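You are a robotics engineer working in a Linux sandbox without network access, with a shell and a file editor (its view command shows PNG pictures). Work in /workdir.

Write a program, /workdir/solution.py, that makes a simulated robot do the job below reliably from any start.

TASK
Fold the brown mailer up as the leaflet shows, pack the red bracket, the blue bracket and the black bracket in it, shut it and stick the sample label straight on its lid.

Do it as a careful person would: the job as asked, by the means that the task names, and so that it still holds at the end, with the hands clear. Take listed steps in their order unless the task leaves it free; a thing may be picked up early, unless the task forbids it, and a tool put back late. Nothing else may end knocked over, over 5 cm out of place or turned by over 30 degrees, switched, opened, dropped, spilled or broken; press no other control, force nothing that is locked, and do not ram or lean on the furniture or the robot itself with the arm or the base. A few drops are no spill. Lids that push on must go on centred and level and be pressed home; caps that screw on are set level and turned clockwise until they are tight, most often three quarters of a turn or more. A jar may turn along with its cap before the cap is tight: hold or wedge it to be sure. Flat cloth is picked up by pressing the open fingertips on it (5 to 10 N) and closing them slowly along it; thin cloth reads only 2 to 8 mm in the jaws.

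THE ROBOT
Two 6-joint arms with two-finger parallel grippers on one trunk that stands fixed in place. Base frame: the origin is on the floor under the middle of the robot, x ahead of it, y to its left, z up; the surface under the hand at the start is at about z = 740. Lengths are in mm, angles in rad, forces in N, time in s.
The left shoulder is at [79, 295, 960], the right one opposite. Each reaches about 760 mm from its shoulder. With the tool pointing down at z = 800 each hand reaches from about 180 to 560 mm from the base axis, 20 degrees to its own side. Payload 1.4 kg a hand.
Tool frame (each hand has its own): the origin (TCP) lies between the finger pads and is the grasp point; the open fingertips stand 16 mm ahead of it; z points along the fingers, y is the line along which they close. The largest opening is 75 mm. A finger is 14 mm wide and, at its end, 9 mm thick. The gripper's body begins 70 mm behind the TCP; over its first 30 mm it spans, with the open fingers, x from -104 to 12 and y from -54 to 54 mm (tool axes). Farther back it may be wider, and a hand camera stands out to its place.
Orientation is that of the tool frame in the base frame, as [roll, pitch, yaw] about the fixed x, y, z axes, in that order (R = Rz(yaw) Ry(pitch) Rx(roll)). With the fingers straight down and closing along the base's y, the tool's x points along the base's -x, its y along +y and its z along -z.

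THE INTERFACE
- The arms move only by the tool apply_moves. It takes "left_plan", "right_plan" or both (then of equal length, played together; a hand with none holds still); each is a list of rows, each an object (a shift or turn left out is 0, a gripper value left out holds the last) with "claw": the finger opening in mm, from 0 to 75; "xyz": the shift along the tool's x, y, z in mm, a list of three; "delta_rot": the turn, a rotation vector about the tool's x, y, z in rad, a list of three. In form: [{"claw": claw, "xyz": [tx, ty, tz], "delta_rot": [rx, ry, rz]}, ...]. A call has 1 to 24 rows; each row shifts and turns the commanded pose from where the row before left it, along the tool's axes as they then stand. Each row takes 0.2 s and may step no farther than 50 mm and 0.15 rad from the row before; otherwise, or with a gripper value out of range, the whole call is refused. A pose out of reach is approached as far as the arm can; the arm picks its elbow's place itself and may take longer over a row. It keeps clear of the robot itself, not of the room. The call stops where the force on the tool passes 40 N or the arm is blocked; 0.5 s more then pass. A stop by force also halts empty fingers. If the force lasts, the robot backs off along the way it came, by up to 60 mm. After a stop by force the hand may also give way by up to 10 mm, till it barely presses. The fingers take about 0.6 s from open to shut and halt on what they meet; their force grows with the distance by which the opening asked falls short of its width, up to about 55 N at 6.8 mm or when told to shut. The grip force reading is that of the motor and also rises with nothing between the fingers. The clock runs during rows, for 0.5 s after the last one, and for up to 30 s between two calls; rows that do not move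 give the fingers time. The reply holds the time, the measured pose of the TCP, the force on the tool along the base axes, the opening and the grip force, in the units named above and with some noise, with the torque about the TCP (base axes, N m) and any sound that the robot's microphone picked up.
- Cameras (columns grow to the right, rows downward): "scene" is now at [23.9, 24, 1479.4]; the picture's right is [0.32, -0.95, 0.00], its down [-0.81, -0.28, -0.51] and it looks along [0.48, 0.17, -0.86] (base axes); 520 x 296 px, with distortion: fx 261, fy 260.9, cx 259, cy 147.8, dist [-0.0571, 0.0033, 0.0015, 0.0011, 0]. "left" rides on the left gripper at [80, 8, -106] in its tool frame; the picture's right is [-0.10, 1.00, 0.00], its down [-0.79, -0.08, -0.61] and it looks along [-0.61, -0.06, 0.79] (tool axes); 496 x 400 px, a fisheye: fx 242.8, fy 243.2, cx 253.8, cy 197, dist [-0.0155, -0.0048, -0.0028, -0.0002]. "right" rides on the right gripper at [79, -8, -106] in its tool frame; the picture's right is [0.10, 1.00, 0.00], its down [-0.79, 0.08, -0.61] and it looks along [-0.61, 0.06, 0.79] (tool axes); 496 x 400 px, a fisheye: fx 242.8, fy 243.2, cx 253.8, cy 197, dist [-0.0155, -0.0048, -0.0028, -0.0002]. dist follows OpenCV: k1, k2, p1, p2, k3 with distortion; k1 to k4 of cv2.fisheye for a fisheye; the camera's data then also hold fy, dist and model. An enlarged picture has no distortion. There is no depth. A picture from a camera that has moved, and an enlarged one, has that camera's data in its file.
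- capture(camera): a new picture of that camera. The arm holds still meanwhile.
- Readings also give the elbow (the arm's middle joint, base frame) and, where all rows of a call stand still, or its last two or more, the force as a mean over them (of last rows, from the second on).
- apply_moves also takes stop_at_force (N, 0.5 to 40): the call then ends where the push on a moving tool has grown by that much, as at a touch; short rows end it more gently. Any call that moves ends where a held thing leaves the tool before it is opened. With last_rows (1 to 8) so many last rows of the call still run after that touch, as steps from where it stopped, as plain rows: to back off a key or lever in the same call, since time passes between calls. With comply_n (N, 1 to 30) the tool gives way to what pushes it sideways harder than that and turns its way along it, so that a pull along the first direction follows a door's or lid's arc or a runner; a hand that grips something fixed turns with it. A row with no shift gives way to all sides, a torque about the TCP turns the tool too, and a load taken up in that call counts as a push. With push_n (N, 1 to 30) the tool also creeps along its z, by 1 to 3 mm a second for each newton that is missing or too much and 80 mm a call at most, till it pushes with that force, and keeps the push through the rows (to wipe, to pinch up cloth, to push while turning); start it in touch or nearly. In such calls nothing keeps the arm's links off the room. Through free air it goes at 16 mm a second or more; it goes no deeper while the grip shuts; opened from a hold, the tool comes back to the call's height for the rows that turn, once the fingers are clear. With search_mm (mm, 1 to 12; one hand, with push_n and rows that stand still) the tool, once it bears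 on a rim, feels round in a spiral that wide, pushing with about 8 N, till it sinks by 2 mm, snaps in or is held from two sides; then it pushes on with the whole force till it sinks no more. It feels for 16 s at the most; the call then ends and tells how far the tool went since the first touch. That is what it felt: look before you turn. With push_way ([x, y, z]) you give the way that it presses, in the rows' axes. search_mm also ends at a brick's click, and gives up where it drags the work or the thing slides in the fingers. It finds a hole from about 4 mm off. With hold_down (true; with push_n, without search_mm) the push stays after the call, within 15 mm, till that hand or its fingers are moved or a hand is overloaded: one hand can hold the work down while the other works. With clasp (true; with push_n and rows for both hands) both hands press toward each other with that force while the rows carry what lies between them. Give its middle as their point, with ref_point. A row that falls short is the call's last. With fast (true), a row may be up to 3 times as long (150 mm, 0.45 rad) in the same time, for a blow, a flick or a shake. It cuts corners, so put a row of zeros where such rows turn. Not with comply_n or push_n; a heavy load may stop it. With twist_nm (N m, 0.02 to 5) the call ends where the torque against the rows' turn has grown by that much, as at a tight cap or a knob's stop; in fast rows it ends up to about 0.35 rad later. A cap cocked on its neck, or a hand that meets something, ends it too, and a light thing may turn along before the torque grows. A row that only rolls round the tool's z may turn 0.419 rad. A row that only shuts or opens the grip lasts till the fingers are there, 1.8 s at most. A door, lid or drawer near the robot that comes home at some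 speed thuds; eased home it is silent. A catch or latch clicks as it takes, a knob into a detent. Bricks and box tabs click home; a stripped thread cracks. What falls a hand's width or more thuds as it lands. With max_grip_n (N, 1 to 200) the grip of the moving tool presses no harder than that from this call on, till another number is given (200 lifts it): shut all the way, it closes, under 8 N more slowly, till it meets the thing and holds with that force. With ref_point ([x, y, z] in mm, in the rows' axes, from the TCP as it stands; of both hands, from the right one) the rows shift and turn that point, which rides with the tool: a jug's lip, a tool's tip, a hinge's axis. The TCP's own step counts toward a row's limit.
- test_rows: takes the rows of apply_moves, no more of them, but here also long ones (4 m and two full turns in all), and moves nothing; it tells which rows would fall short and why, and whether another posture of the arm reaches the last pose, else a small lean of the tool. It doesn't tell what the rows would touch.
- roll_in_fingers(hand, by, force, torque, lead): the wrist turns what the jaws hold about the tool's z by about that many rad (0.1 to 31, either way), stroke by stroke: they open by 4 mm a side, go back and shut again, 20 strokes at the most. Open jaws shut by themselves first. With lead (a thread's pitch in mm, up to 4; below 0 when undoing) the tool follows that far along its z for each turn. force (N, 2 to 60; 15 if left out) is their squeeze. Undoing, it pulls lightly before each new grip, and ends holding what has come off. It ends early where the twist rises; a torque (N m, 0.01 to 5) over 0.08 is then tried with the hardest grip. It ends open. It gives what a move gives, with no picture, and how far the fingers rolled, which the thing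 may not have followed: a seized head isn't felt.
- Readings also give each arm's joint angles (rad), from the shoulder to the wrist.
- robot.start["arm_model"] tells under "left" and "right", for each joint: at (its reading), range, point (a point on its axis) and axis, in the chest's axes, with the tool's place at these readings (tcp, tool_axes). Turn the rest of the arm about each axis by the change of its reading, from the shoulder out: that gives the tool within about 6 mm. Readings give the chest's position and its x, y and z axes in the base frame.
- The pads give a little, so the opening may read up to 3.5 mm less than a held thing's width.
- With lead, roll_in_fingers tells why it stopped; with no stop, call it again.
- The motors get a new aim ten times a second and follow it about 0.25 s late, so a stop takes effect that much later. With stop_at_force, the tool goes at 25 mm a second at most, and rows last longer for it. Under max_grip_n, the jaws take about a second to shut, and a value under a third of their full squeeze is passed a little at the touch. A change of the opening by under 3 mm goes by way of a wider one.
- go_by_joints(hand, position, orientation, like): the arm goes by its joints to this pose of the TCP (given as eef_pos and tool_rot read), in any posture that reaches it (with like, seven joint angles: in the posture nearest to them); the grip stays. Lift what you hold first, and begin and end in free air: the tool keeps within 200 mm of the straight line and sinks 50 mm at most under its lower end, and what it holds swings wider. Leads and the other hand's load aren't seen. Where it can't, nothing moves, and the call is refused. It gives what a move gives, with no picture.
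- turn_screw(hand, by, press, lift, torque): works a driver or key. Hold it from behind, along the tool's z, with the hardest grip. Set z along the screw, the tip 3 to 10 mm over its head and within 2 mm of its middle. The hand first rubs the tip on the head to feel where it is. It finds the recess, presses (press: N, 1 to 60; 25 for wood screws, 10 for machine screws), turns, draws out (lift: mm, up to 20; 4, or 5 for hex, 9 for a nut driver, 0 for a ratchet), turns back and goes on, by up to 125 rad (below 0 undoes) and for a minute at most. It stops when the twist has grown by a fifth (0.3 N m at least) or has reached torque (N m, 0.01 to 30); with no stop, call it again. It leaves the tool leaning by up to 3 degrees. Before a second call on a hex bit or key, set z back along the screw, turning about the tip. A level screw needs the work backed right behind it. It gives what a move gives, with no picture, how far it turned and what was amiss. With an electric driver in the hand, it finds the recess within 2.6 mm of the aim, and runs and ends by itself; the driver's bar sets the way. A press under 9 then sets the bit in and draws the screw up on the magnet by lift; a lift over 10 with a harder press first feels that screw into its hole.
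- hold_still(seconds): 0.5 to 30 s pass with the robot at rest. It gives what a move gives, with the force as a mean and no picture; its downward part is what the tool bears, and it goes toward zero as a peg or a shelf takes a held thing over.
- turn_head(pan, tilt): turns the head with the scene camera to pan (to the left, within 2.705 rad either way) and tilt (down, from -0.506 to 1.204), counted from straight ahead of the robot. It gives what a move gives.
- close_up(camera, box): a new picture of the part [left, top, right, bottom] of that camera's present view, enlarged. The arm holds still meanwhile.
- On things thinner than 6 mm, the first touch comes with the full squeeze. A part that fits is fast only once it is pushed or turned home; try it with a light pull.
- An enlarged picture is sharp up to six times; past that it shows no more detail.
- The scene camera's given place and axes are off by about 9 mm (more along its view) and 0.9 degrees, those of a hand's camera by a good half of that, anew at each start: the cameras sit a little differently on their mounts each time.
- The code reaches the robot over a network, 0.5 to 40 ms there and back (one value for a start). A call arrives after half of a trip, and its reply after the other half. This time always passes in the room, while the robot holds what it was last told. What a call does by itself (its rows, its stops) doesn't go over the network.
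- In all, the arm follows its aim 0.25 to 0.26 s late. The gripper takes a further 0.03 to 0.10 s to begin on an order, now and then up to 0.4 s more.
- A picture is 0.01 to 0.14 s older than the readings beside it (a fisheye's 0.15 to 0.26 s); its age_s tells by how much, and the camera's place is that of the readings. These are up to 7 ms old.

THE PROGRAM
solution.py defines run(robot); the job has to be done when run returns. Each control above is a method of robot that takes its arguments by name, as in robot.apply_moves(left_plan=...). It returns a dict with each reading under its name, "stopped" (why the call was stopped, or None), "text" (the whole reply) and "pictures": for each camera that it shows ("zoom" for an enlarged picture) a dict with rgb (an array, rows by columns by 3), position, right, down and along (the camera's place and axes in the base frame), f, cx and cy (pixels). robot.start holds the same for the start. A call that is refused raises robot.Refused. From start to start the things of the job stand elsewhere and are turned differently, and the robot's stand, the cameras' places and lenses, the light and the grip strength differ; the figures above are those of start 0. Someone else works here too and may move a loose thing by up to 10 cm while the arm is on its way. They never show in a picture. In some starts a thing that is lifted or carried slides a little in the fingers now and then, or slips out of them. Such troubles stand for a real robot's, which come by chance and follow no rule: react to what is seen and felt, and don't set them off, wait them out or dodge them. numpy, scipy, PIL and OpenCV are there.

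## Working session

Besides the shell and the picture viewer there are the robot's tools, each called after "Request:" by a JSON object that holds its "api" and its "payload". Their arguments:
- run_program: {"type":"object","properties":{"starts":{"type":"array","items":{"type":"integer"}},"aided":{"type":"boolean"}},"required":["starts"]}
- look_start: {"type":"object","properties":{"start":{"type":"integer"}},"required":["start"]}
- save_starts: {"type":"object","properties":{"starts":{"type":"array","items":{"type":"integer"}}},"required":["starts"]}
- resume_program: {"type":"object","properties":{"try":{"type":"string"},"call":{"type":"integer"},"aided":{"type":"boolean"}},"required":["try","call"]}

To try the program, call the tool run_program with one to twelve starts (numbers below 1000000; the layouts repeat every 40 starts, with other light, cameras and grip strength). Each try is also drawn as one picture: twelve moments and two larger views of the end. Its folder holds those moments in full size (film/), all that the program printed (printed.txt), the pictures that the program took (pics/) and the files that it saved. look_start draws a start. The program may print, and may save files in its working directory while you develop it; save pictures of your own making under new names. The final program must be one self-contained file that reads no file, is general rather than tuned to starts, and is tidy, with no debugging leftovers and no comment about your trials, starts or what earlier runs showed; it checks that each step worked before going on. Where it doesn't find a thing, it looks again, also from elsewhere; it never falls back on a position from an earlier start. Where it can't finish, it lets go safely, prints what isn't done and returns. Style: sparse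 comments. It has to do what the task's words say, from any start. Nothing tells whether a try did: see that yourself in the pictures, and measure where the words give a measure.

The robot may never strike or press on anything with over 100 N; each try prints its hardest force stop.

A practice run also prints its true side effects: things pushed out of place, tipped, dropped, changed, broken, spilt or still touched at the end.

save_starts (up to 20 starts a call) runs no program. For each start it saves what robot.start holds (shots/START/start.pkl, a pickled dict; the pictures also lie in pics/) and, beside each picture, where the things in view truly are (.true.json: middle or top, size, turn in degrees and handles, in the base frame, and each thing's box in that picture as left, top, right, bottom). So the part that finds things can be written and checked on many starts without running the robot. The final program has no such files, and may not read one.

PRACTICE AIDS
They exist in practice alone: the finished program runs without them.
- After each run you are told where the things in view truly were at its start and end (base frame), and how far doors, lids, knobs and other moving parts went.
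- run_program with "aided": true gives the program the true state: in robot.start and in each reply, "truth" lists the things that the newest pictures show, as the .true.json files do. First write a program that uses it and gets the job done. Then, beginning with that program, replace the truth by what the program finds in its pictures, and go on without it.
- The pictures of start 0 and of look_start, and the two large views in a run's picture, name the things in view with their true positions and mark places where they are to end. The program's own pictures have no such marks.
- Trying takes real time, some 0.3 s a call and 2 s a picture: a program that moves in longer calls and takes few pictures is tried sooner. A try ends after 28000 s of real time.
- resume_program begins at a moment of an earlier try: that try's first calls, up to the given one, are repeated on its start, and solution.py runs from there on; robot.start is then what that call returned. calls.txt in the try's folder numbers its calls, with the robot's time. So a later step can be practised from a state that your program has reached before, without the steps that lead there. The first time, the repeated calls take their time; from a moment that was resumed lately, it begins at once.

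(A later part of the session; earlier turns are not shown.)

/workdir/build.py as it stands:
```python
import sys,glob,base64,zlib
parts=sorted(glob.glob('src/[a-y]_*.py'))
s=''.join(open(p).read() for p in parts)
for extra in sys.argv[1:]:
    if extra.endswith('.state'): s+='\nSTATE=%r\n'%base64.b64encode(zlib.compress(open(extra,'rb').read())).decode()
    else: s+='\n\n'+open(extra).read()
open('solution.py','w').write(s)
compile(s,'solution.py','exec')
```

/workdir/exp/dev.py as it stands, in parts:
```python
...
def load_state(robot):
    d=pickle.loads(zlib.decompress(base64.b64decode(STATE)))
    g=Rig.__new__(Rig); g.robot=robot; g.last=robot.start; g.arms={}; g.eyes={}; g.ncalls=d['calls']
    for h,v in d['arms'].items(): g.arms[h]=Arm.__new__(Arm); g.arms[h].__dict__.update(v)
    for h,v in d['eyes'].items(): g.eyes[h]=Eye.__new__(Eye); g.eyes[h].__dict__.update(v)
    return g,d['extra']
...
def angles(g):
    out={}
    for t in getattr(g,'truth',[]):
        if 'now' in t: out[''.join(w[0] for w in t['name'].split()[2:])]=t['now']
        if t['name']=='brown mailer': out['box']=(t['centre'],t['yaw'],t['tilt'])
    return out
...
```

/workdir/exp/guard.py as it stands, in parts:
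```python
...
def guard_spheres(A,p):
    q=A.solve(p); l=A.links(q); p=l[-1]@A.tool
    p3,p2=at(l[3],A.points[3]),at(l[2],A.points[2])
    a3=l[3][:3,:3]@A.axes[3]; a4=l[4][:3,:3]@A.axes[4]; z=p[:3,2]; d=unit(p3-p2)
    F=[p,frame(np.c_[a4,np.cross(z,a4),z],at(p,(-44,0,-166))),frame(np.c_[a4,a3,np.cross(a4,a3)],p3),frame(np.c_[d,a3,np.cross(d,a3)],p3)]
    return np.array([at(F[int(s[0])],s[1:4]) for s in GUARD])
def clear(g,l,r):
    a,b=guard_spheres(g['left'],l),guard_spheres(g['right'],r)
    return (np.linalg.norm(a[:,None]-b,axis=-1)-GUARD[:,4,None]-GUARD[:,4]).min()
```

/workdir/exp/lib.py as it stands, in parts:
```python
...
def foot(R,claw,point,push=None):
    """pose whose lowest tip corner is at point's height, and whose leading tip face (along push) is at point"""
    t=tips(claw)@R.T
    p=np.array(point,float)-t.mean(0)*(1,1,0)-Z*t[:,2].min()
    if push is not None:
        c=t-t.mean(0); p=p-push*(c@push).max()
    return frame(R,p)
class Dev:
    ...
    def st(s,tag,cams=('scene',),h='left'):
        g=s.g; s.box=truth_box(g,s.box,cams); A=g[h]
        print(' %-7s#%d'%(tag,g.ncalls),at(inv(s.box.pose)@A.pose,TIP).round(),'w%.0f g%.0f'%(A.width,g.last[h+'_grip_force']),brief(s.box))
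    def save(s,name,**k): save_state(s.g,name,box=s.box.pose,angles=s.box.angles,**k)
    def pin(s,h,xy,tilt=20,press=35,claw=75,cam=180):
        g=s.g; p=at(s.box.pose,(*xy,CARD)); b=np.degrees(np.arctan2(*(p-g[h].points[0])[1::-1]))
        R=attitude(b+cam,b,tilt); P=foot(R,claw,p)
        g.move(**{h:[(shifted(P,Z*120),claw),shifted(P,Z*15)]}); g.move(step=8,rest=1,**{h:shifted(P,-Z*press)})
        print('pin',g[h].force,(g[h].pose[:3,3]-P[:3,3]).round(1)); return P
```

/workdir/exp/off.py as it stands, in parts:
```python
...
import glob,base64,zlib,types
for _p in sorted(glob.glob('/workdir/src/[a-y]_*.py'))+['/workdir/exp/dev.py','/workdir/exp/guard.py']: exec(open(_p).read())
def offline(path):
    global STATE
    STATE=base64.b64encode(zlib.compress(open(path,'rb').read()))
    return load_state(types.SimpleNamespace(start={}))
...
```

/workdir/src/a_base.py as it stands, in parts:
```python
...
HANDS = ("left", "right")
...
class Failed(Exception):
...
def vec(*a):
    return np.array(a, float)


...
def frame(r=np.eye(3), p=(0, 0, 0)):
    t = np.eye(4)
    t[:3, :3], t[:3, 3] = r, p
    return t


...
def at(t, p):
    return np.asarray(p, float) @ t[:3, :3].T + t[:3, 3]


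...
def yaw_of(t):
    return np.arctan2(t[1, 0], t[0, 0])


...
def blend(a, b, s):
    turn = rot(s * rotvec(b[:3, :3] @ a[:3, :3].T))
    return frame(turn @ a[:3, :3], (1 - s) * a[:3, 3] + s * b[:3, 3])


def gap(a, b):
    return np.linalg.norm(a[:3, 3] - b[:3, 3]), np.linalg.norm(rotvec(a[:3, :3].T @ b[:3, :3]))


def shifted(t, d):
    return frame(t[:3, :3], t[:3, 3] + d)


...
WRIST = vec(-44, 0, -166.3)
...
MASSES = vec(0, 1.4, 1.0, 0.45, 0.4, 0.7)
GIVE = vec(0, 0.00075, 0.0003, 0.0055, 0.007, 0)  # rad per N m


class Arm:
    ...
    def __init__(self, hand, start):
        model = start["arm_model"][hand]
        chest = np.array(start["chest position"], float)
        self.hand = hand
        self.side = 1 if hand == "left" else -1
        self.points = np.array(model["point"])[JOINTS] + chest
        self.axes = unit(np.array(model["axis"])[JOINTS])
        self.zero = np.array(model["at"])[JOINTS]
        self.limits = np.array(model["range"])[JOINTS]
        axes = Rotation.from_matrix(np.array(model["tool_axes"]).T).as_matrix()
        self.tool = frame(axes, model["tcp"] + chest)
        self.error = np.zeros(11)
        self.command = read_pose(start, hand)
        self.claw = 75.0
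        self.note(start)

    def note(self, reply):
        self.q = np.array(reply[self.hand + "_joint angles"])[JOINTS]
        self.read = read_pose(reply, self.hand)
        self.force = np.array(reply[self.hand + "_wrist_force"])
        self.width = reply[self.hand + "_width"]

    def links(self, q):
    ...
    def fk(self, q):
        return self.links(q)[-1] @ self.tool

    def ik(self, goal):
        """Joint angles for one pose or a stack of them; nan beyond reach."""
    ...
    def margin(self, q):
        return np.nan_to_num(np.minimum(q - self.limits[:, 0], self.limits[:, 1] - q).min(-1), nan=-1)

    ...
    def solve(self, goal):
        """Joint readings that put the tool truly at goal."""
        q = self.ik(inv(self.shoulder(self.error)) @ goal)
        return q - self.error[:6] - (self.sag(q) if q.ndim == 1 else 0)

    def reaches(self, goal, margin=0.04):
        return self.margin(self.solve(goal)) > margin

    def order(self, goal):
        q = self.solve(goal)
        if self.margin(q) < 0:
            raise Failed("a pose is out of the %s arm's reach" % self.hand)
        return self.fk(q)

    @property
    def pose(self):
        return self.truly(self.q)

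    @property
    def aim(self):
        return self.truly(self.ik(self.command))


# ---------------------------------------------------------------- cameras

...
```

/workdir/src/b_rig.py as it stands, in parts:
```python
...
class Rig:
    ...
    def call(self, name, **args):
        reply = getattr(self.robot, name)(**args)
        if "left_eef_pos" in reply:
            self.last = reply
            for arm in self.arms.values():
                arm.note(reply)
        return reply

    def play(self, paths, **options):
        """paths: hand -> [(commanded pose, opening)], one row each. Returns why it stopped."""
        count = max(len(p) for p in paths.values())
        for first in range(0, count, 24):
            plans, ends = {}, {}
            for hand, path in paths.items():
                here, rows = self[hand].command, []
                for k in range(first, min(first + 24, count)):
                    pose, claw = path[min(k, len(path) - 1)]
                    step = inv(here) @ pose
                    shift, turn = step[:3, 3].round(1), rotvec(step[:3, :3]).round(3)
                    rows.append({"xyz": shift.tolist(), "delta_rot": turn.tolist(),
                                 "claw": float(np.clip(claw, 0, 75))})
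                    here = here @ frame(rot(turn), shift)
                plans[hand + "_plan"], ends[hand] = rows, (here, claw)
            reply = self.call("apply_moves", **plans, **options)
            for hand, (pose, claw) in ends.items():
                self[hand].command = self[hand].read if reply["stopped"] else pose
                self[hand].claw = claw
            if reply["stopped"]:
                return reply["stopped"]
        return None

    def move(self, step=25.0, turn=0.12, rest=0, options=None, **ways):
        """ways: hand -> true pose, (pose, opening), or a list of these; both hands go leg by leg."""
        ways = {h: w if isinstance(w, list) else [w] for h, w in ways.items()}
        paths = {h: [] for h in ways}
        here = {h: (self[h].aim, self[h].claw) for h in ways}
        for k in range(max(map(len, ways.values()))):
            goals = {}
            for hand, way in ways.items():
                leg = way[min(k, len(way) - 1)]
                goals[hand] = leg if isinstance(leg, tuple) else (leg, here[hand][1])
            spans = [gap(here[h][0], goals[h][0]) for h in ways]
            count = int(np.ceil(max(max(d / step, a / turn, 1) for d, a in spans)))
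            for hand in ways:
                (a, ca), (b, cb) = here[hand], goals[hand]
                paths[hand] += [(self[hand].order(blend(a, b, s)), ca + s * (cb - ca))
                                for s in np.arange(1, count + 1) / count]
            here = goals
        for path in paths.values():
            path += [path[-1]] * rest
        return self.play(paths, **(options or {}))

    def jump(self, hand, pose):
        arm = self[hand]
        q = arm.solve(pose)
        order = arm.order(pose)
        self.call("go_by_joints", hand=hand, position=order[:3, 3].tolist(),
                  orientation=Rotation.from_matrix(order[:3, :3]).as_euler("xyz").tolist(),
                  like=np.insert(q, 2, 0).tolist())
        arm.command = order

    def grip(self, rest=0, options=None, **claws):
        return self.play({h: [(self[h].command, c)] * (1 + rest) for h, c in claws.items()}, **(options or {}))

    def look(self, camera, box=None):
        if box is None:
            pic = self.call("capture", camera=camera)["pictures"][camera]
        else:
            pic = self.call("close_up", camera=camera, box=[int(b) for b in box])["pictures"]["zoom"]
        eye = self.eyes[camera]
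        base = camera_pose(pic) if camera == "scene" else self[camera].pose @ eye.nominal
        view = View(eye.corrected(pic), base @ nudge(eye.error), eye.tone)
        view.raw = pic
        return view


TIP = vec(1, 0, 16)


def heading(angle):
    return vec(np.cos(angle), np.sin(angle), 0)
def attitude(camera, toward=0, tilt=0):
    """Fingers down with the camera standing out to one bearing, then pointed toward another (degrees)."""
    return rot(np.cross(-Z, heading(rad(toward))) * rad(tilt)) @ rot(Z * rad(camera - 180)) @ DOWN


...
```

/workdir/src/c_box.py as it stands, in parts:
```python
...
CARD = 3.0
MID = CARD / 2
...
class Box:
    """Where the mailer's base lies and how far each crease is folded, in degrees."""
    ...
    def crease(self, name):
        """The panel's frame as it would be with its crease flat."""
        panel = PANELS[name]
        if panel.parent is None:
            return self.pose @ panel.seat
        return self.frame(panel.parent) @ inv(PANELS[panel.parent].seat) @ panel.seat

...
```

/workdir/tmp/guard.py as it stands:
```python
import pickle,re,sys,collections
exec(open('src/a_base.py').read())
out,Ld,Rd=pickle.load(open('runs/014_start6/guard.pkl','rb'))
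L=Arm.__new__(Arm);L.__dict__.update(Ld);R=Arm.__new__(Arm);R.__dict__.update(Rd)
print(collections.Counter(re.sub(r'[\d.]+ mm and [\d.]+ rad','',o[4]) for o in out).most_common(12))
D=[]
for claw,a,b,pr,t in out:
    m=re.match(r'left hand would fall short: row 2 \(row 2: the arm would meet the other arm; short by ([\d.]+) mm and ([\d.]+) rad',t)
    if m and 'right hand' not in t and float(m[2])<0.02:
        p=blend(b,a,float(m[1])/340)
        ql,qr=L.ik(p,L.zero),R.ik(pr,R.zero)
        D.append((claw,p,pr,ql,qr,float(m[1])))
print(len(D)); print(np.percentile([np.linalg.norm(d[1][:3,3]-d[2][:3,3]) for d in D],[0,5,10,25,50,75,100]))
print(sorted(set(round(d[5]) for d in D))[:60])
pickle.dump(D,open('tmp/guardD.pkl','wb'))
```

```bash
cd /workdir; python3 - <<'EOF'
import re
s=open('src/a_base.py').read()
s=s.replace('''GIVE = vec(0, 0.00075, 0.0003, 0.0055, 0.007, 0)  # rad per N m
''','''GIVE = vec(0, 0.00075, 0.0003, 0.0055, 0.007, 0)  # unread bending, rad per N m
SOFT = 1 / vec(80, 80, 80, 12, 10, 10)  # the motors' yield, rad per N m
DRAG = vec(2.5, 7, 4, 4, 6, 4.5) / 1000  # how far friction makes each joint trail, rad
TIP = vec(1, 0, 16)
''')
s=s.replace('''        self.claw = 75.0
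        self.note(start)
''','''        self.claw = 75.0
        self.bias = np.zeros(6)
        self.note(start)
        self.forget()

    def forget(self):
        """Takes where the arm is for where it should be."""
        self.aim, self.want, self.trend, self.push = self.pose, self.q, np.zeros(6), np.zeros(3)
''')
a=s.index('    def order(self, goal):'); b=s.index('    @property\n    def pose')
s=s[:a]+'''    def torques(self, q, force):
        links = self.links(q)
        tip = at(links[-1] @ self.tool, TIP)
        return np.array([l[:3, :3] @ a @ np.cross(tip - at(l, p), force)
                         for l, a, p in zip(links, self.axes, self.points)]) / 1000

    def order(self, goal, push):
        """The next pose to command so that the tool is at goal while its tips press with push (N)."""
        q = self.solve(goal)
        if self.margin(q) < 0:
            raise Failed("a pose is out of the %s arm's reach" % self.hand)
        self.trend = np.clip(self.trend + (q - self.want) / 0.004, -1, 1)
        self.aim, self.want, self.push = goal, q, push
        q = q + DRAG * self.trend - self.bias + (SOFT * self.torques(q, push) if push.any() else 0)
        return self.fk(np.clip(q, *self.limits.T))

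'''+s[b:]
a=s.index('    @property\n    def aim'); b=s.index('# ---------------------------------------------------------------- cameras')
s=s[:a].rstrip()+'\n\n\n'+s[b:]
open('src/a_base.py','w').write(s)

s=open('src/b_rig.py').read()
s=s.replace('TIP = vec(1, 0, 16)\n\n\n','')
a=s.index('            for hand, (pose, claw) in ends.items():'); b=s.index('    def look(')
s=s[:a]+'''            for hand, (pose, claw) in ends.items():
                arm = self[hand]
                arm.command, arm.claw = pose, claw
                if reply["stopped"]:
                    arm.command = arm.read
                    arm.forget()
            if reply["stopped"]:
                return reply["stopped"]
        return None

    def move(self, step=25.0, turn=0.12, rest=0, options=None, **ways):
        """ways: hand -> leg or legs; a leg is a true pose, or (pose, opening), or (pose, opening, push)."""
        ways = {h: w if isinstance(w, list) else [w] for h, w in ways.items()}
        paths = {h: [] for h in ways}
        here = {h: (self[h].aim, self[h].claw, self[h].push) for h in ways}
        for k in range(max(map(len, ways.values()))):
            goals = {}
            for hand, way in ways.items():
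                leg = way[min(k, len(way) - 1)]
                leg = leg if isinstance(leg, tuple) else (leg,)
                goals[hand] = leg + (None, here[hand][1], np.zeros(3))[len(leg):]
            count = int(np.ceil(max(max(*np.divide(gap(here[h][0], goals[h][0]), (step, turn)), 1,
                                        np.linalg.norm(goals[h][2] - here[h][2]) / 4) for h in ways)))
            for hand in ways:
                (a, ca, fa), (b, cb, fb) = here[hand], goals[hand]
                paths[hand] += [(self[hand].order(blend(a, b, s), fa + s * (fb - fa)), ca + s * (cb - ca))
                                for s in np.arange(1, count + 1) / count]
            here = goals
        for path in paths.values():
            path += [path[-1]] * rest
        return self.play(paths, **(options or {}))

    def settle(self, hand):
        """After a move through free air: allows for where the arm has come to rest."""
        arm = self[hand]
        arm.bias = np.clip(arm.bias + 0.8 * (arm.q - arm.want), -0.025, 0.025)

    def jump(self, hand, pose):
        arm = self[hand]
        q = arm.solve(pose)
        order = arm.fk(q)
        self.call("go_by_joints", hand=hand, position=order[:3, 3].tolist(),
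                  orientation=Rotation.from_matrix(order[:3, :3]).as_euler("xyz").tolist(),
                  like=np.insert(q, 2, 0).tolist())
        arm.command = order
        arm.forget()

    def grip(self, rest=0, options=None, **claws):
        return self.play({h: [(self[h].command, c)] * (1 + rest) for h, c in claws.items()}, **(options or {}))

'''+s[b:]
open('src/b_rig.py','w').write(s)
s=open('exp/dev.py').read()
s=s.replace("g.arms[h].__dict__.update(v)\n","g.arms[h].__dict__.update(v); 'bias' in v or (setattr(g.arms[h],'bias',np.zeros(6)),g.arms[h].forget())\n")
open('exp/dev.py','w').write(s)
s=open('exp/lib.py').read()
a=s.index('    def pin(')
s=s[:a]+'''    def pin(s,h,xy,tilt=20,press=18,claw=75,cam=180,toward=0,z=CARD):
        g=s.g; p=at(s.box.pose,(*xy,z)); b=np.degrees(np.arctan2(*(p-g[h].points[0])[1::-1]))
        R=attitude(b+cam,b+toward,tilt); P=foot(R,claw,p)
        g.move(rest=1,**{h:[(shifted(P,Z*120),claw),shifted(P,Z*12)]}); g.settle(h); g.move(step=4,rest=1,**{h:[P,(P,claw,-press*Z)]})
        print('pin',g[h].force,(g[h].pose[:3,3]-P[:3,3]).round(1),np.degrees(gap(g[h].pose,P)[1]).round(1)); return P
'''
open('exp/lib.py','w').write(s)
EOF
cat > exp/e24.py <<'EOF'
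def run(robot):
    d=Dev(robot); g=d.g; A=g['left']
    d.pin('right',(160,0),25); d.st('pinned')
    H=d.box.crease('front')@frame(p=(0,-35,0)); out=np.degrees(yaw_of(H)); L=57.7
    R=attitude(out-90); push=-H[:3,0]
    P=lambda x,z: foot(R,0,at(H,(x,0,z-MID)),push)
    print(clear(g,P(-35,20),g['right'].pose))
    g.move(left=[(P(L+10,80),0),P(L+10,10)],rest=1); g.settle('left'); g.move(step=4,left=(P(L+6,-1),0,-Z),rest=1); d.st('down',['left'])
    g.move(step=3,left=(P(L-2,-1),0,3*push),rest=1); d.st('push',['left'])
    for x,z,f in((L-4,10,3),(L-8,22,3),(L-20,28,2),(0,35,1),(-25,30,1),(-35,18,1)):
        g.move(step=4,left=(P(x,z),0,f*push),rest=1); d.st('%d,%d'%(x,z),['left'])
    g.call('hold_still',seconds=8)
    g.move(left=[P(-35,40),P(0,80),P(0,120)]); d.st('free',['left','scene']); d.save('front')
EOF
python3 build.py exp/dev.py runs/008_start6/cal.state exp/guard.py exp/lib.py exp/e24.py
```

```text
(no output)
```

Request:
{"api": "resume_program", "payload": {"try": "008_start6", "call": 60, "aided": true}}

```text
start 6: the program ran to its end; ended at 97 s after 24 calls; force stops 0; side effects: sample box right side is still touched; sample box right inner is still touched; picture: runs/045_start6/film.png
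truly, at the start (base frame, mm): brown mailer middle [451.0, 53.0, 741.0], turned -86.0 degrees; red bracket middle [473.0, -246.0, 758.0], turned -1.0 degrees; brown mailer inside top [455.0, 53.0, 743.0], turned -86.0 degrees; blue bracket middle [364.0, -201.0, 758.0], turned 106.0 degrees; black bracket middle [401.0, -269.0, 758.0], turned -48.0 degrees; sample label middle [614.0, -165.0, 815.0], turned -74.0 degrees; brown mailer front wall middle [367.0, 46.0, 741.0], turned to 0.0 degrees (shut 90.0, open 0.0); brown mailer right front ear middle [376.0, -68.0, 741.0], turned to -0.0 degrees (shut 90.0, open 0.0); brown mailer right inner wall middle [466.0, -134.0, 741.0], turned to 0.0 degrees (shut 90.0, open 0.0); brown mailer left front ear middle [359.0, 161.0, 741.0], turned to -0.0 degrees (shut 90.0, open 0.0); pallet bracket middle [420.0, -373.0, 762.0], turned -93.0 degrees; brown mailer right wall top middle [463.0, -102.0, 741.0], turned to 0.0 degrees (shut 90.0, open 0.0); brown mailer right outer wall middle [461.0, -70.0, 741.0], turned to -0.0 degrees (shut 90.0, open 0.0); pallet bracket middle [420.0, -427.0, 762.0], turned -90.0 degrees; brown mailer left outer wall middle [442.0, 175.0, 741.0], turned to -0.0 degrees (shut 90.0, open 0.0); pallet bracket middle [520.0, -373.0, 762.0], turned -88.0 degrees
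truly, at the end (base frame, mm): brown mailer middle [479.0, 55.0, 742.0], turned -93.0 degrees; red bracket middle [473.0, -246.0, 758.0], turned -1.0 degrees; brown mailer inside top [483.0, 55.0, 743.0], turned -93.0 degrees; blue bracket middle [364.0, -201.0, 758.0], turned 106.0 degrees; black bracket middle [401.0, -269.0, 758.0], turned -48.0 degrees; sample label middle [614.0, -165.0, 815.0], turned -74.0 degrees; brown mailer right wall top middle [470.0, -100.0, 741.0], turned to -0.0 degrees (shut 90.0, open 0.0); brown mailer right inner wall middle [469.0, -132.0, 741.0], turned to 0.1 degrees (shut 90.0, open 0.0); brown mailer right outer wall middle [472.0, -68.0, 741.0], turned to 0.0 degrees (shut 90.0, open 0.0); brown mailer right front ear middle [388.0, -55.0, 742.0], turned to 1.0 degrees (shut 90.0, open 0.0); brown mailer right back ear middle [557.0, -64.0, 743.0], turned to 1.0 degrees (shut 90.0, open 0.0); brown mailer front wall middle [393.0, 59.0, 742.0], turned to 0.3 degrees (shut 90.0, open 0.0); brown mailer left front ear middle [401.0, 174.0, 742.0], turned to -0.0 degrees (shut 90.0, open 0.0); brown mailer right lid wing middle [643.0, -57.0, 746.0], turned to 0.0 degrees (shut 90.0, open 0.0); brown mailer back wall middle [564.0, 50.0, 742.0], turned to 1.6 degrees (shut 90.0, open 0.0); brown mailer left outer wall middle [485.0, 177.0, 742.0], turned to -0.1 degrees (shut 90.0, open 0.0)
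truly, parts that move: brown mailer front wall turns from 90 (shut) to 0 (open) degrees: 0 at the start, 0 to 6.4 on the way, 0.3 at the end; brown mailer right front ear turns from 90 (shut) to 0 (open) degrees: -0 at the start, -0 to 6.7 on the way, 1 at the end; brown mailer right inner wall turns from 90 (shut) to 0 (open) degrees: 0 at the start, -0.1 to 0.1 on the way, 0.1 at the end; brown mailer left front ear turns from 90 (shut) to 0 (open) degrees: -0 at the start, -0 to -0 on the way, -0 at the end; brown mailer right wall top turns from 90 (shut) to 0 (open) degrees: 0 at the start, 0 to 1.2 on the way, -0 at the end; brown mailer right outer wall turns from 90 (shut) to 0 (open) degrees: -0 at the start, -0 to 7.9 on the way, 0 at the end; brown mailer left outer wall turns from 90 (shut) to 0 (open) degrees: -0 at the start, -0.1 to -0 on the way, -0.1 at the end; brown mailer left inner wall turns from 90 (shut) to 0 (open) degrees: 0 at the start, 0 to 0 on the way, 0 at the end
pin [ 1.1  0.8 18.5] [-4.3 -0.5 -3.7] 1.0
 pinned #63 [-334. -157.  256.] w75 g0 (453 54 -86 t0) 
16.74963962463933
 down   #66 [ -35. -131.   -0.] w0 g41 (453 54 -86 t0) 
 push   #68 [ -36. -120.    0.] w0 g41 (454 54 -86 t0) 
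 53,10  #70 [ -35. -120.    8.] w0 g41 (455 54 -86 t2) front=2 ro=2 rfe=2 rbe=2
 49,22  #72 [ -37. -119.   19.] w0 g41 (456 53 -86 t6) front=5 ro=6 rfe=5 rbe=5
 37,28  #74 [ -35. -119.   24.] w0 g41 (458 53 -87 t7) front=5 ro=7 rfe=6 rbe=6
 0,35   #76 [ -33. -120.   30.] w0 g42 (479 55 -93 t9) front=6 ro=8 rfe=7 rbe=7
 -25,30 #78 [ -35. -119.   23.] w0 g41 (481 55 -93 t6) front=6 ro=5 rfe=4 rbe=5
 -35,18 #80 [-25. -57.  20.] w0 g42 (481 56 -93 t0) back=2
 free   #84 [-21. -97. 119.] w0 g42 (481 56 -93 t0) back=2
STATE front call 84
```

```bash
cd /workdir
cat > exp/e24.py <<'EOF'
def run(robot):
    d=Dev(robot); g=d.g; A=g['left']
    d.pin('right',(55,20),35,claw=50); d.st('pinned')
    H=d.box.crease('front')@frame(p=(0,-55,0)); out=np.degrees(yaw_of(H)); L=57.7
    b=np.degrees(yaw_of(d.box.pose))
    R=attitude(out,b,20); push=-H[:3,0]
    P=lambda x,z: foot(R,0,at(H,(x,0,z-MID)),push)
    print(clear(g,P(-35,20),g['right'].pose))
    g.move(left=[(P(L+10,80),0),P(L+10,10)],rest=1); g.settle('left'); g.move(step=4,left=(P(L+6,-1),0,-Z),rest=1); d.st('down',['left'])
    g.move(step=3,left=(P(L-2,-1),0,3*push),rest=1); d.st('push',['left'])
    for x,z,f in((L-4,10,3),(L-8,22,3),(L-20,28,2),(0,35,2),(-25,30,2),(-35,18,1)):
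        g.move(step=4,left=(P(x,z),0,f*push-Z*(x<0)*3),rest=1); d.st('%d,%d'%(x,z),['left'])
    g.call('hold_still',seconds=8)
    g.move(left=[P(-35,40),P(0,80),P(0,120)]); d.st('free',['left','scene']); d.save('front')
EOF
python3 build.py exp/dev.py runs/008_start6/cal.state exp/guard.py exp/lib.py exp/e24.py
```

```text
(no output)
```

Request:
{"api": "resume_program", "payload": {"try": "008_start6", "call": 60, "aided": true}}

```text
start 6: the program ran to its end; ended at 98 s after 24 calls; force stops 0; side effects: sample box is still touched; picture: runs/046_start6/film.png
truly, at the start (base frame, mm): brown mailer middle [451.0, 53.0, 741.0], turned -86.0 degrees; red bracket middle [473.0, -246.0, 758.0], turned -1.0 degrees; brown mailer inside top [455.0, 53.0, 743.0], turned -86.0 degrees; blue bracket middle [364.0, -201.0, 758.0], turned 106.0 degrees; black bracket middle [401.0, -269.0, 758.0], turned -48.0 degrees; sample label middle [614.0, -165.0, 815.0], turned -74.0 degrees; brown mailer front wall middle [367.0, 46.0, 741.0], turned to 0.0 degrees (shut 90.0, open 0.0); brown mailer right front ear middle [376.0, -68.0, 741.0], turned to -0.0 degrees (shut 90.0, open 0.0); brown mailer right inner wall middle [466.0, -134.0, 741.0], turned to 0.0 degrees (shut 90.0, open 0.0); brown mailer left front ear middle [359.0, 161.0, 741.0], turned to -0.0 degrees (shut 90.0, open 0.0); pallet bracket middle [420.0, -373.0, 762.0], turned -93.0 degrees; brown mailer right wall top middle [463.0, -102.0, 741.0], turned to 0.0 degrees (shut 90.0, open 0.0); brown mailer right outer wall middle [461.0, -70.0, 741.0], turned to -0.0 degrees (shut 90.0, open 0.0); pallet bracket middle [420.0, -427.0, 762.0], turned -90.0 degrees;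 brown mailer left outer wall middle [442.0, 175.0, 741.0], turned to -0.0 degrees (shut 90.0, open 0.0); pallet bracket middle [520.0, -373.0, 762.0], turned -88.0 degrees
truly, at the end (base frame, mm): brown mailer middle [452.0, 53.0, 741.0], turned -86.0 degrees; red bracket middle [473.0, -246.0, 758.0], turned -1.0 degrees; brown mailer inside top [456.0, 53.0, 743.0], turned -86.0 degrees; blue bracket middle [364.0, -201.0, 758.0], turned 106.0 degrees; black bracket middle [401.0, -269.0, 758.0], turned -48.0 degrees; sample label middle [614.0, -165.0, 815.0], turned -74.0 degrees; brown mailer right outer wall middle [461.0, -69.0, 742.0], turned to 0.0 degrees (shut 90.0, open 0.0); brown mailer right back ear middle [544.0, -56.0, 742.0], turned to 0.0 degrees (shut 90.0, open 0.0); brown mailer right wall top middle [463.0, -102.0, 742.0], turned to -0.0 degrees (shut 90.0, open 0.0); brown mailer back wall middle [538.0, 59.0, 741.0], turned to 0.0 degrees (shut 90.0, open 0.0); brown mailer right front ear middle [376.0, -68.0, 742.0], turned to 0.0 degrees (shut 90.0, open 0.0); brown mailer front wall middle [367.0, 47.0, 742.0], turned to 0.1 degrees (shut 90.0, open 0.0); brown mailer right inner wall middle [465.0, -133.0, 742.0], turned to -0.0 degrees (shut 90.0, open 0.0); brown mailer left front ear middle [360.0, 161.0, 742.0], turned to -0.0 degrees (shut 90.0, open 0.0); brown mailer left outer wall middle [444.0, 175.0, 741.0], turned to 0.0 degrees (shut 90.0, open 0.0); brown mailer right lid wing middle [629.0, -38.0, 741.0], turned to 0.0 degrees (shut 90.0, open 0.0)
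truly, parts that move: brown mailer front wall turns from 90 (shut) to 0 (open) degrees: 0 at the start, 0 to 5.6 on the way, 0.1 at the end; brown mailer right front ear turns from 90 (shut) to 0 (open) degrees: -0 at the start, -0 to -0 on the way, 0 at the end; brown mailer right inner wall turns from 90 (shut) to 0 (open) degrees: 0 at the start, 0 to 0 on the way, -0 at the end; brown mailer left front ear turns from 90 (shut) to 0 (open) degrees: -0 at the start, -0 to -0 on the way, -0 at the end; brown mailer right wall top turns from 90 (shut) to 0 (open) degrees: 0 at the start, 0 to 0 on the way, -0 at the end; brown mailer right outer wall turns from 90 (shut) to 0 (open) degrees: -0 at the start, -0 to -0 on the way, 0 at the end; brown mailer left outer wall turns from 90 (shut) to 0 (open) degrees: -0 at the start, -0 to -0 on the way, 0 at the end; brown mailer left inner wall turns from 90 (shut) to 0 (open) degrees: 0 at the start, 0 to 0 on the way, 0 at the end
pin [-0.5 -1.  19.9] [-5.  -3.2 -5.6] 1.1
 pinned #63 [-334. -157.  256.] w75 g0 (453 54 -86 t0) 
38.84603818572293
 down   #66 [ -56. -129.    2.] w0 g38 (453 54 -86 t0) 
 push   #68 [ -56. -120.    3.] w0 g38 (454 54 -86 t0) 
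 53,10  #70 [ -55. -119.   10.] w0 g38 (454 54 -86 t0) front=6
 49,22  #72 [-50. -96.  29.] w0 g38 (454 54 -86 t0) 
 37,28  #74 [-50. -89.  34.] w0 g38 (454 54 -86 t0) 
 0,35   #76 [-54. -49.  40.] w0 g38 (454 54 -86 t0) 
 -25,30 #78 [-57. -28.  26.] w0 g38 (454 54 -86 t0) 
 -35,18 #80 [-59. -25.  12.] w0 g38 (454 54 -86 t0) 
 free   #84 [-53. -64. 122.] w0 g38 (454 54 -86 t0) 
STATE front call 84
```

```bash
cd /workdir; cat > exp/e24.py <<'EOF'
def run(robot):
    d=Dev(robot); g=d.g; A=g['left']
    d.pin('right',(35,15),35,claw=70,press=25); d.st('pinned')
    for F,cam,back in((4,0,0),(4,-90,0),(6,0,0),(8,0,0)):
        H=d.box.crease('front')@frame(p=(0,-25,0)); out=np.degrees(yaw_of(H)); L=57.7
        R=attitude(out+cam,out+180,back); push=-H[:3,0]
        P=lambda x,z: foot(R,0,at(H,(x,0,z-MID)),push)
        print(F,cam,back,clear(g,P(40,20),g['right'].pose))
        g.move(left=[(P(L+10,60),0),P(L+10,10)],rest=1); g.settle('left'); g.move(step=4,left=(P(L+6,-2),0,-2*Z),rest=1)
        g.move(step=3,left=(P(L-1,-2),0,F*push-Z),rest=1); d.st('push',['left']); print(A.force@H[:3,:3])
        for x,z in((L-2,6),(L-3,14),(L-5,22)):
            g.move(step=3,left=(P(x,z),0,F*push),rest=1); d.st('%d,%d'%(x,z),['left']); print(A.force@H[:3,:3])
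            if d.box.angles['front']<2: break
        else: break
        g.move(left=P(L,40))
    d.save('front')
EOF
python3 build.py exp/dev.py runs/008_start6/cal.state exp/guard.py exp/lib.py exp/e24.py
```

```text
(no output)
```

Request:
{"api": "resume_program", "payload": {"try": "008_start6", "call": 60, "aided": true}}

```text
start 6: the program ran to its end; ended at 101 s after 31 calls; force stops 0; side effects: sample box is still touched; picture: runs/047_start6/film.png
truly, at the start (base frame, mm): brown mailer middle [451.0, 53.0, 741.0], turned -86.0 degrees; red bracket middle [473.0, -246.0, 758.0], turned -1.0 degrees; brown mailer inside top [455.0, 53.0, 743.0], turned -86.0 degrees; blue bracket middle [364.0, -201.0, 758.0], turned 106.0 degrees; black bracket middle [401.0, -269.0, 758.0], turned -48.0 degrees; sample label middle [614.0, -165.0, 815.0], turned -74.0 degrees; brown mailer front wall middle [367.0, 46.0, 741.0], turned to 0.0 degrees (shut 90.0, open 0.0); brown mailer right front ear middle [376.0, -68.0, 741.0], turned to -0.0 degrees (shut 90.0, open 0.0); brown mailer right inner wall middle [466.0, -134.0, 741.0], turned to 0.0 degrees (shut 90.0, open 0.0); brown mailer left front ear middle [359.0, 161.0, 741.0], turned to -0.0 degrees (shut 90.0, open 0.0); pallet bracket middle [420.0, -373.0, 762.0], turned -93.0 degrees; brown mailer right wall top middle [463.0, -102.0, 741.0], turned to 0.0 degrees (shut 90.0, open 0.0); brown mailer right outer wall middle [461.0, -70.0, 741.0], turned to -0.0 degrees (shut 90.0, open 0.0); pallet bracket middle [420.0, -427.0, 762.0], turned -90.0 degrees; brown mailer left outer wall middle [442.0, 175.0, 741.0], turned to -0.0 degrees (shut 90.0, open 0.0); pallet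 bracket middle [520.0, -373.0, 762.0], turned -88.0 degrees
truly, at the end (base frame, mm): brown mailer middle [452.0, 54.0, 741.0], turned -86.0 degrees; brown mailer inside top [456.0, 54.0, 743.0], turned -86.0 degrees; blue bracket middle [364.0, -201.0, 758.0], turned 106.0 degrees; sample label middle [614.0, -165.0, 815.0], turned -74.0 degrees; brown mailer right outer wall middle [461.0, -68.0, 742.0], turned to 0.0 degrees (shut 90.0, open 0.0); brown mailer back wall middle [537.0, 60.0, 741.0], turned to 0.0 degrees (shut 90.0, open 0.0); brown mailer front wall middle [367.0, 47.0, 742.0], turned to 0.0 degrees (shut 90.0, open 0.0); brown mailer right back ear middle [544.0, -54.0, 742.0], turned to 0.0 degrees (shut 90.0, open 0.0); brown mailer right wall top middle [463.0, -101.0, 742.0], turned to -0.0 degrees (shut 90.0, open 0.0); brown mailer right front ear middle [376.0, -67.0, 742.0], turned to 0.0 degrees (shut 90.0, open 0.0); brown mailer right inner wall middle [466.0, -132.0, 742.0], turned to -0.0 degrees (shut 90.0, open 0.0); brown mailer left outer wall middle [443.0, 176.0, 742.0], turned to 0.0 degrees (shut 90.0, open 0.0); brown mailer lid middle [621.0, 66.0, 741.0], turned to -0.0 degrees (shut 90.0, open 0.0); brown mailer left back ear middle [527.0, 175.0, 742.0], turned to 0.0 degrees (shut 90.0, open 0.0); brown mailer right lid wing middle [629.0, -37.0, 741.0], turned to 0.0 degrees (shut 90.0, open 0.0); brown mailer left front ear middle [359.0, 162.0, 742.0], turned to -0.0 degrees (shut 90.0, open 0.0)
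truly, parts that move: brown mailer front wall turns from 90 (shut) to 0 (open) degrees: 0 at the start, 0 to 0 on the way, 0 at the end; brown mailer right front ear turns from 90 (shut) to 0 (open) degrees: -0 at the start, -0 to -0 on the way, 0 at the end; brown mailer right inner wall turns from 90 (shut) to 0 (open) degrees: 0 at the start, 0 to 0 on the way, -0 at the end; brown mailer left front ear turns from 90 (shut) to 0 (open) degrees: -0 at the start, -0 to -0 on the way, -0 at the end; brown mailer right wall top turns from 90 (shut) to 0 (open) degrees: 0 at the start, 0 to 0 on the way, -0 at the end; brown mailer right outer wall turns from 90 (shut) to 0 (open) degrees: -0 at the start, -0 to -0 on the way, 0 at the end; brown mailer left outer wall turns from 90 (shut) to 0 (open) degrees: -0 at the start, -0 to -0 on the way, 0 at the end; brown mailer left inner wall turns from 90 (shut) to 0 (open) degrees: 0 at the start, 0 to 0 on the way, 0 at the end
  [62] stopped in row 11 (right hand): the arm was blocked (hand on something outside); the commanded pose is now the measured one ['stopped in row 11 (right hand): the arm was blocked (hand on something outside); the commanded pose is now the measured one']
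pin [ 2.8  1.5 -0.2] [3.1 3.6 1.8] 1.1
 pinned #63 [-334. -158.  256.] w75 g0 (454 54 -86 t0) 
4 0 0 -43.47969740934757
  [64] None ['left hand out of reach, approached as far as the arm can: row 14 (row 14: the arm would meet the other arm; short by 24.0 mm and 0.0 rad)']
  [65] None ['left hand out of reach, approached as far as the arm can: row 1 (row 1: the arm would meet the other arm; short by 18.0 mm and 0.017 rad)']
 push   #67 [ -58. -100.   89.] w0 g37 (454 55 -86 t0) 
[-0.21  1.12  0.2 ]
 55,6   #69 [-56. -97.  98.] w0 g37 (454 55 -86 t0) 
[ 0.68 -0.25 -1.1 ]
4 -90 0 -56.2956594757853
  [71] None ['left hand out of reach, approached as far as the arm can: row 7 (row 7: the arm would meet the other arm; short by 4.0 mm and 0.105 rad)']
  [72] None ['left hand out of reach, approached as far as the arm can: row 1 (row 1: the arm would meet the other arm; short by 22.0 mm and 0.07 rad)']
 push   #74 [ -83. -109.  145.] w0 g37 (454 55 -86 t0) 
[ 2.17 -1.77 -3.3 ]
 55,6   #76 [ -86. -103.  156.] w0 g37 (454 55 -86 t0) 
[-0.18  0.31 -1.4 ]
6 0 0 -44.095219651042285
 push   #81 [-99. -88. 151.] w0 g38 (454 55 -86 t0) 
[ 1.4  -0.01 -1.2 ]
 55,6   #83 [-101.  -81.  164.] w0 g37 (454 55 -86 t0) 
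[ 0.61  1.36 -1.3 ]
8 0 0 -44.095219651042285
 push   #88 [-108.  -75.  156.] w0 g37 (454 55 -86 t0) 
[ 3.41 -0.06 -1.4 ]
 55,6   #90 [-108.  -70.  169.] w0 g37 (454 55 -86 t0) 
[ 0.48 -0.24 -1.2 ]
STATE front call 91
```

```bash
cd /workdir
cat > tmp/k.py <<'EOF'
exec(open('/workdir/exp/off.py').read()); exec(open('/workdir/exp/lib.py').read())
g,e=offline('runs/008_start6/cal.state')
for h in HANDS:
    A=g[h]; print(A.points,A.axes,A.zero,A.limits.T)
box=Box(e['box'])
for px,py,pt,pa in((15,25,45,0),(15,25,45,20),(25,25,45,30),(25,25,35,30)):
  p=at(box.pose,(px,py,3)); b=np.degrees(np.arctan2(*(p-g['right'].points[0])[1::-1])); Pn=foot(attitude(b+pa+180,b+pa,pt),70,p)
  H=box.crease('front')@frame(p=(0,-25,0)); out=np.degrees(yaw_of(H)); bb=np.degrees(yaw_of(box.pose))
  print(px,py,pt,pa,g['right'].reaches(Pn),[[(round(clear(g,P,Pn)) if g['left'].reaches(P) else None) for P in [foot(attitude(out+c,bb,t),0,at(H,(60,0,0)),-H[:3,0]) for t in (0,15,30)]] for c in (0,-90,90)])
EOF
python3 tmp/k.py
```

```text
[[  60.   300.   919.1]
 [  73.6  285.3  960. ]
 [ 143.9  209.7 1203. ]
 [ 315.5   24.9 1196.5]
 [ 342.7   -4.4 1122.8]
 [ 316.2   24.5 1087.2]] [[ 0.    0.   -1.  ]
 [ 0.73  0.68  0.  ]
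 [ 0.73  0.68  0.  ]
 [ 0.73  0.68  0.  ]
 [ 0.68 -0.73  0.01]
 [-0.01  0.    1.  ]] [0.82 0.4  1.43 1.3  1.58 0.82] [[-2.58 -1.54  0.03 -1.54  0.03 -2.06]
 [ 3.02  2.06  3.05  1.54  3.11  2.06]]
[[  60.  -300.   919.1]
 [  79.3 -294.8  960. ]
 [ 133.  -280.3 1218.1]
 [ 375.6 -214.8 1196. ]
 [ 414.2 -204.4 1122.2]
 [ 376.2 -214.5 1086.7]] [[ 0.    0.    1.  ]
 [-0.26  0.97  0.  ]
 [-0.26  0.97  0.  ]
 [-0.26  0.97  0.  ]
 [-0.97 -0.26 -0.01]
 [ 0.    0.   -1.  ]] [0.26 0.21 1.69 1.24 1.57 0.27] [[-2.58 -1.54  0.03 -1.54  0.03 -2.06]
 [ 3.02  2.06  3.05  1.54  3.11  2.06]]
15 25 45 0 True [[-37, -14, 18], [-57, -23, 13], [None, None, None]]
15 25 45 20 True [[-35, -4, 29], [-40, -1, 26], [None, None, None]]
25 25 45 30 True [[-22, 10, 46], [-25, 8, 35], [None, None, None]]
25 25 35 30 True [[-41, -6, 25], [-18, -4, 31], [None, None, None]]
```

```bash
cd /workdir; cat > src/f_plan.py <<'EOF'


# ---------------------------------------------------------------- keeping clear

# Balls (x, y, z, radius) that stand for the hand, the two wrist links and the forearm.
BALLS = [np.array(b, float) for b in (
    [(-36, -8, -86, 13), (-10, -4, -62, 16), (-66, 11, -51, 8), (-108, -31, -94, 7), (-94, -54, -118, 2),
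     (-88, 51, -94, 5), (-80, 38, -124, 8), (-42, -29, -89, 5), (-25, -36, -122, 4), (-38, 41, -86, 7),
     (-36, 38, -105, 8), (-8, -30, -86, 8), (-12, -59, -106, 6), (-3, 25, -89, 7), (4, 43, -115, 4),
     (-37, -3, -135, 21), (77, -1, -109, 5), (69, 5, -129, 2), (102, -5, -134, 4), (34, -10, -111, 2)],
    [(0, 13, 2, 29), (-68, 9, 1, 27), (21, -3, -1, 28)],
    [(-77, 11, -5, 22), (-3, 35, 11, 27), (-6, -29, -27, 37), (61, 3, -72, 47)],
    [(-48, 6, 4, 27), (-102, 6, 4, 28), (-149, 5, 5, 28)])]
RADII = np.concatenate(BALLS)[:, 3]


def balls(arm, poses):
    """Where an arm's balls are for a stack of tool poses."""
    q = arm.ik(poses)
    bearing, pitch, fore = -arm.side * q[..., 0], q[..., 1:4].sum(-1), q[..., 1:3].sum(-1) - np.arctan2(60, 245)
    out = np.stack([np.cos(bearing), np.sin(bearing), 0 * bearing], -1)
    pivot = np.cross(Z, out)
    link = np.sin(pitch)[..., None] * out + np.cos(pitch)[..., None] * Z
    along = np.sin(fore)[..., None] * out + np.cos(fore)[..., None] * Z
    swing = np.cross(link, pivot)
    x, y, z, p = np.moveaxis(poses[..., :3, :], -1, 0)
    wrist = p + WRIST[0] * x + WRIST[2] * z
    frames = [(p, x, y, z), (wrist, swing, np.cross(z, swing), z),
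              (wrist - 74 * link, swing, pivot, link), (wrist - 74 * link, along, pivot, np.cross(along, pivot))]
    return np.concatenate([o[..., None, :] + b[:, :3] @ np.stack(axes, -2) for b, (o, *axes) in zip(BALLS, frames)], -2)


def apart(a, b):
    """The least gap between each of the arm postures a and all of the postures b."""
    b, radii = b.reshape(-1, 3), np.tile(RADII, b.size // 3 // len(RADII))
    squares = (a * a).sum(-1)[..., None] + (b * b).sum(-1) - 2 * a @ b.T
    return ((np.sqrt(np.maximum(squares, 0)) - radii).min(-1) - RADII).min(-1)


def slack(arm, poses):
    """How far the joints stay from their limits, in rad, for a stack of poses."""
    q = arm.solve(poses)
    return np.minimum(arm.margin(q), np.nan_to_num(2.5 - q[..., 2], nan=-1))
EOF
cat > tmp/k.py <<'EOF'
exec(open('/workdir/exp/off.py').read()); exec(open('/workdir/exp/lib.py').read())
g,e=offline('runs/008_start6/cal.state')
for h in HANDS:
    A=g[h]; A.error*=0
    P=frame(attitude(150,30,30),(400,A.side*100,800))
    a=guard_spheres(A,P); b=balls(A,P[None])[0]; print(np.abs(a-b).max(1).round())
EOF
python3 tmp/k.py
```

```text
[  3.   3.   4.   4.   4.   4.   3.   3.   3.   3.   3.   3.   3.   3.   2.   4.   2.   2.   1.   3.   3.   2.   3.   8.  24.  50. 137.   3.   2.   2.]
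[  3.   3.   3.   3.   3.   4.   3.   2.   2.   3.   3.   2.   2.   3.   2.   3.   2.   2.   1.   3.  24. 100.  30. 121.   5.   9.  97.   2.   1.   2.]
```

```bash
cd /workdir; ls -la tmp | head -60; grep -l test_rows exp/*; ls runs/*/*.pkl
```

```text
total 19028
drwxr-xr-x 2 agent agent    4096 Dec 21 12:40 .
drwxr-xr-x 9 agent agent    4096 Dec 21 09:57 ..
-rw-r--r-- 1 agent agent   48385 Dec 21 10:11 D.pkl
-rw-r--r-- 1 agent agent 8829063 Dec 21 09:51 cal.pkl
-rw-r--r-- 1 agent agent    2195 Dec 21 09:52 cal1.py
-rw-r--r-- 1 agent agent     799 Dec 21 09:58 col.py
-rw-r--r-- 1 agent agent    1108 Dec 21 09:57 fing.py
-rw-r--r-- 1 agent agent    1138 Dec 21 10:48 fr.py
-rw-r--r-- 1 agent agent     406 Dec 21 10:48 fr2.py
-rw-r--r-- 1 agent agent     987 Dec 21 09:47 geo.py
-rw-r--r-- 1 agent agent     868 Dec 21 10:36 guard.py
-rw-r--r-- 1 agent agent     810 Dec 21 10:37 guard2.py
-rw-r--r-- 1 agent agent    2434 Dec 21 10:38 guard3.py
-rw-r--r-- 1 agent agent    2257 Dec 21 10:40 guard4.py
-rw-r--r-- 1 agent agent  289816 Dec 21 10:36 guardD.pkl
-rw-r--r-- 1 agent agent    1328 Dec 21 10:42 guardx.npy
-rw-r--r-- 1 agent agent     300 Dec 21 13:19 k.py
-rw-r--r-- 1 agent agent  124818 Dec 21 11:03 lay.pkl
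-rw-r--r-- 1 agent agent    1529 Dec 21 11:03 lay.py
-rw-r--r-- 1 agent agent 2733092 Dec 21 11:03 lay0.png
-rw-r--r-- 1 agent agent 2686085 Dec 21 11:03 lay1.png
-rw-r--r-- 1 agent agent 1566224 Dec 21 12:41 m.png
-rw-r--r-- 1 agent agent 1465964 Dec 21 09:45 m2.png
-rw-r--r-- 1 agent agent    1190 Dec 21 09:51 pts.py
-rw-r--r-- 1 agent agent     648 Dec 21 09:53 reach.py
-rw-r--r-- 1 agent agent 1610235 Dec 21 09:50 rect.png
-rw-r--r-- 1 agent agent     941 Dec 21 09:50 rect.py
-rw-r--r-- 1 agent agent     764 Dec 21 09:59 t1.py
-rw-r--r-- 1 agent agent     678 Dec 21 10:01 t2.py
-rw-r--r-- 1 agent agent     982 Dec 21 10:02 t3.py
-rw-r--r-- 1 agent agent    1788 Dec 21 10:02 t4.py
-rw-r--r-- 1 agent agent    1406 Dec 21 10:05 t5.py
-rw-r--r-- 1 agent agent    1125 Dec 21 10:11 t6.py
-rw-r--r-- 1 agent agent    2897 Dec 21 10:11 t7.py
-rw-r--r-- 1 agent agent    1094 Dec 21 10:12 t8.py
-rw-r--r-- 1 agent agent    4433 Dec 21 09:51 vis0.py
exp/e8.py
runs/004_start6/log.pkl
runs/005_start6/log.pkl
runs/006_start6/sights.pkl
runs/007_start10/sights.pkl
runs/007_start38/sights.pkl
runs/007_start6/sights.pkl
runs/008_start6/sights.pkl
runs/014_start6/guard.pkl
runs/016_start6/log.pkl
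runs/044_start6/log.pkl
```

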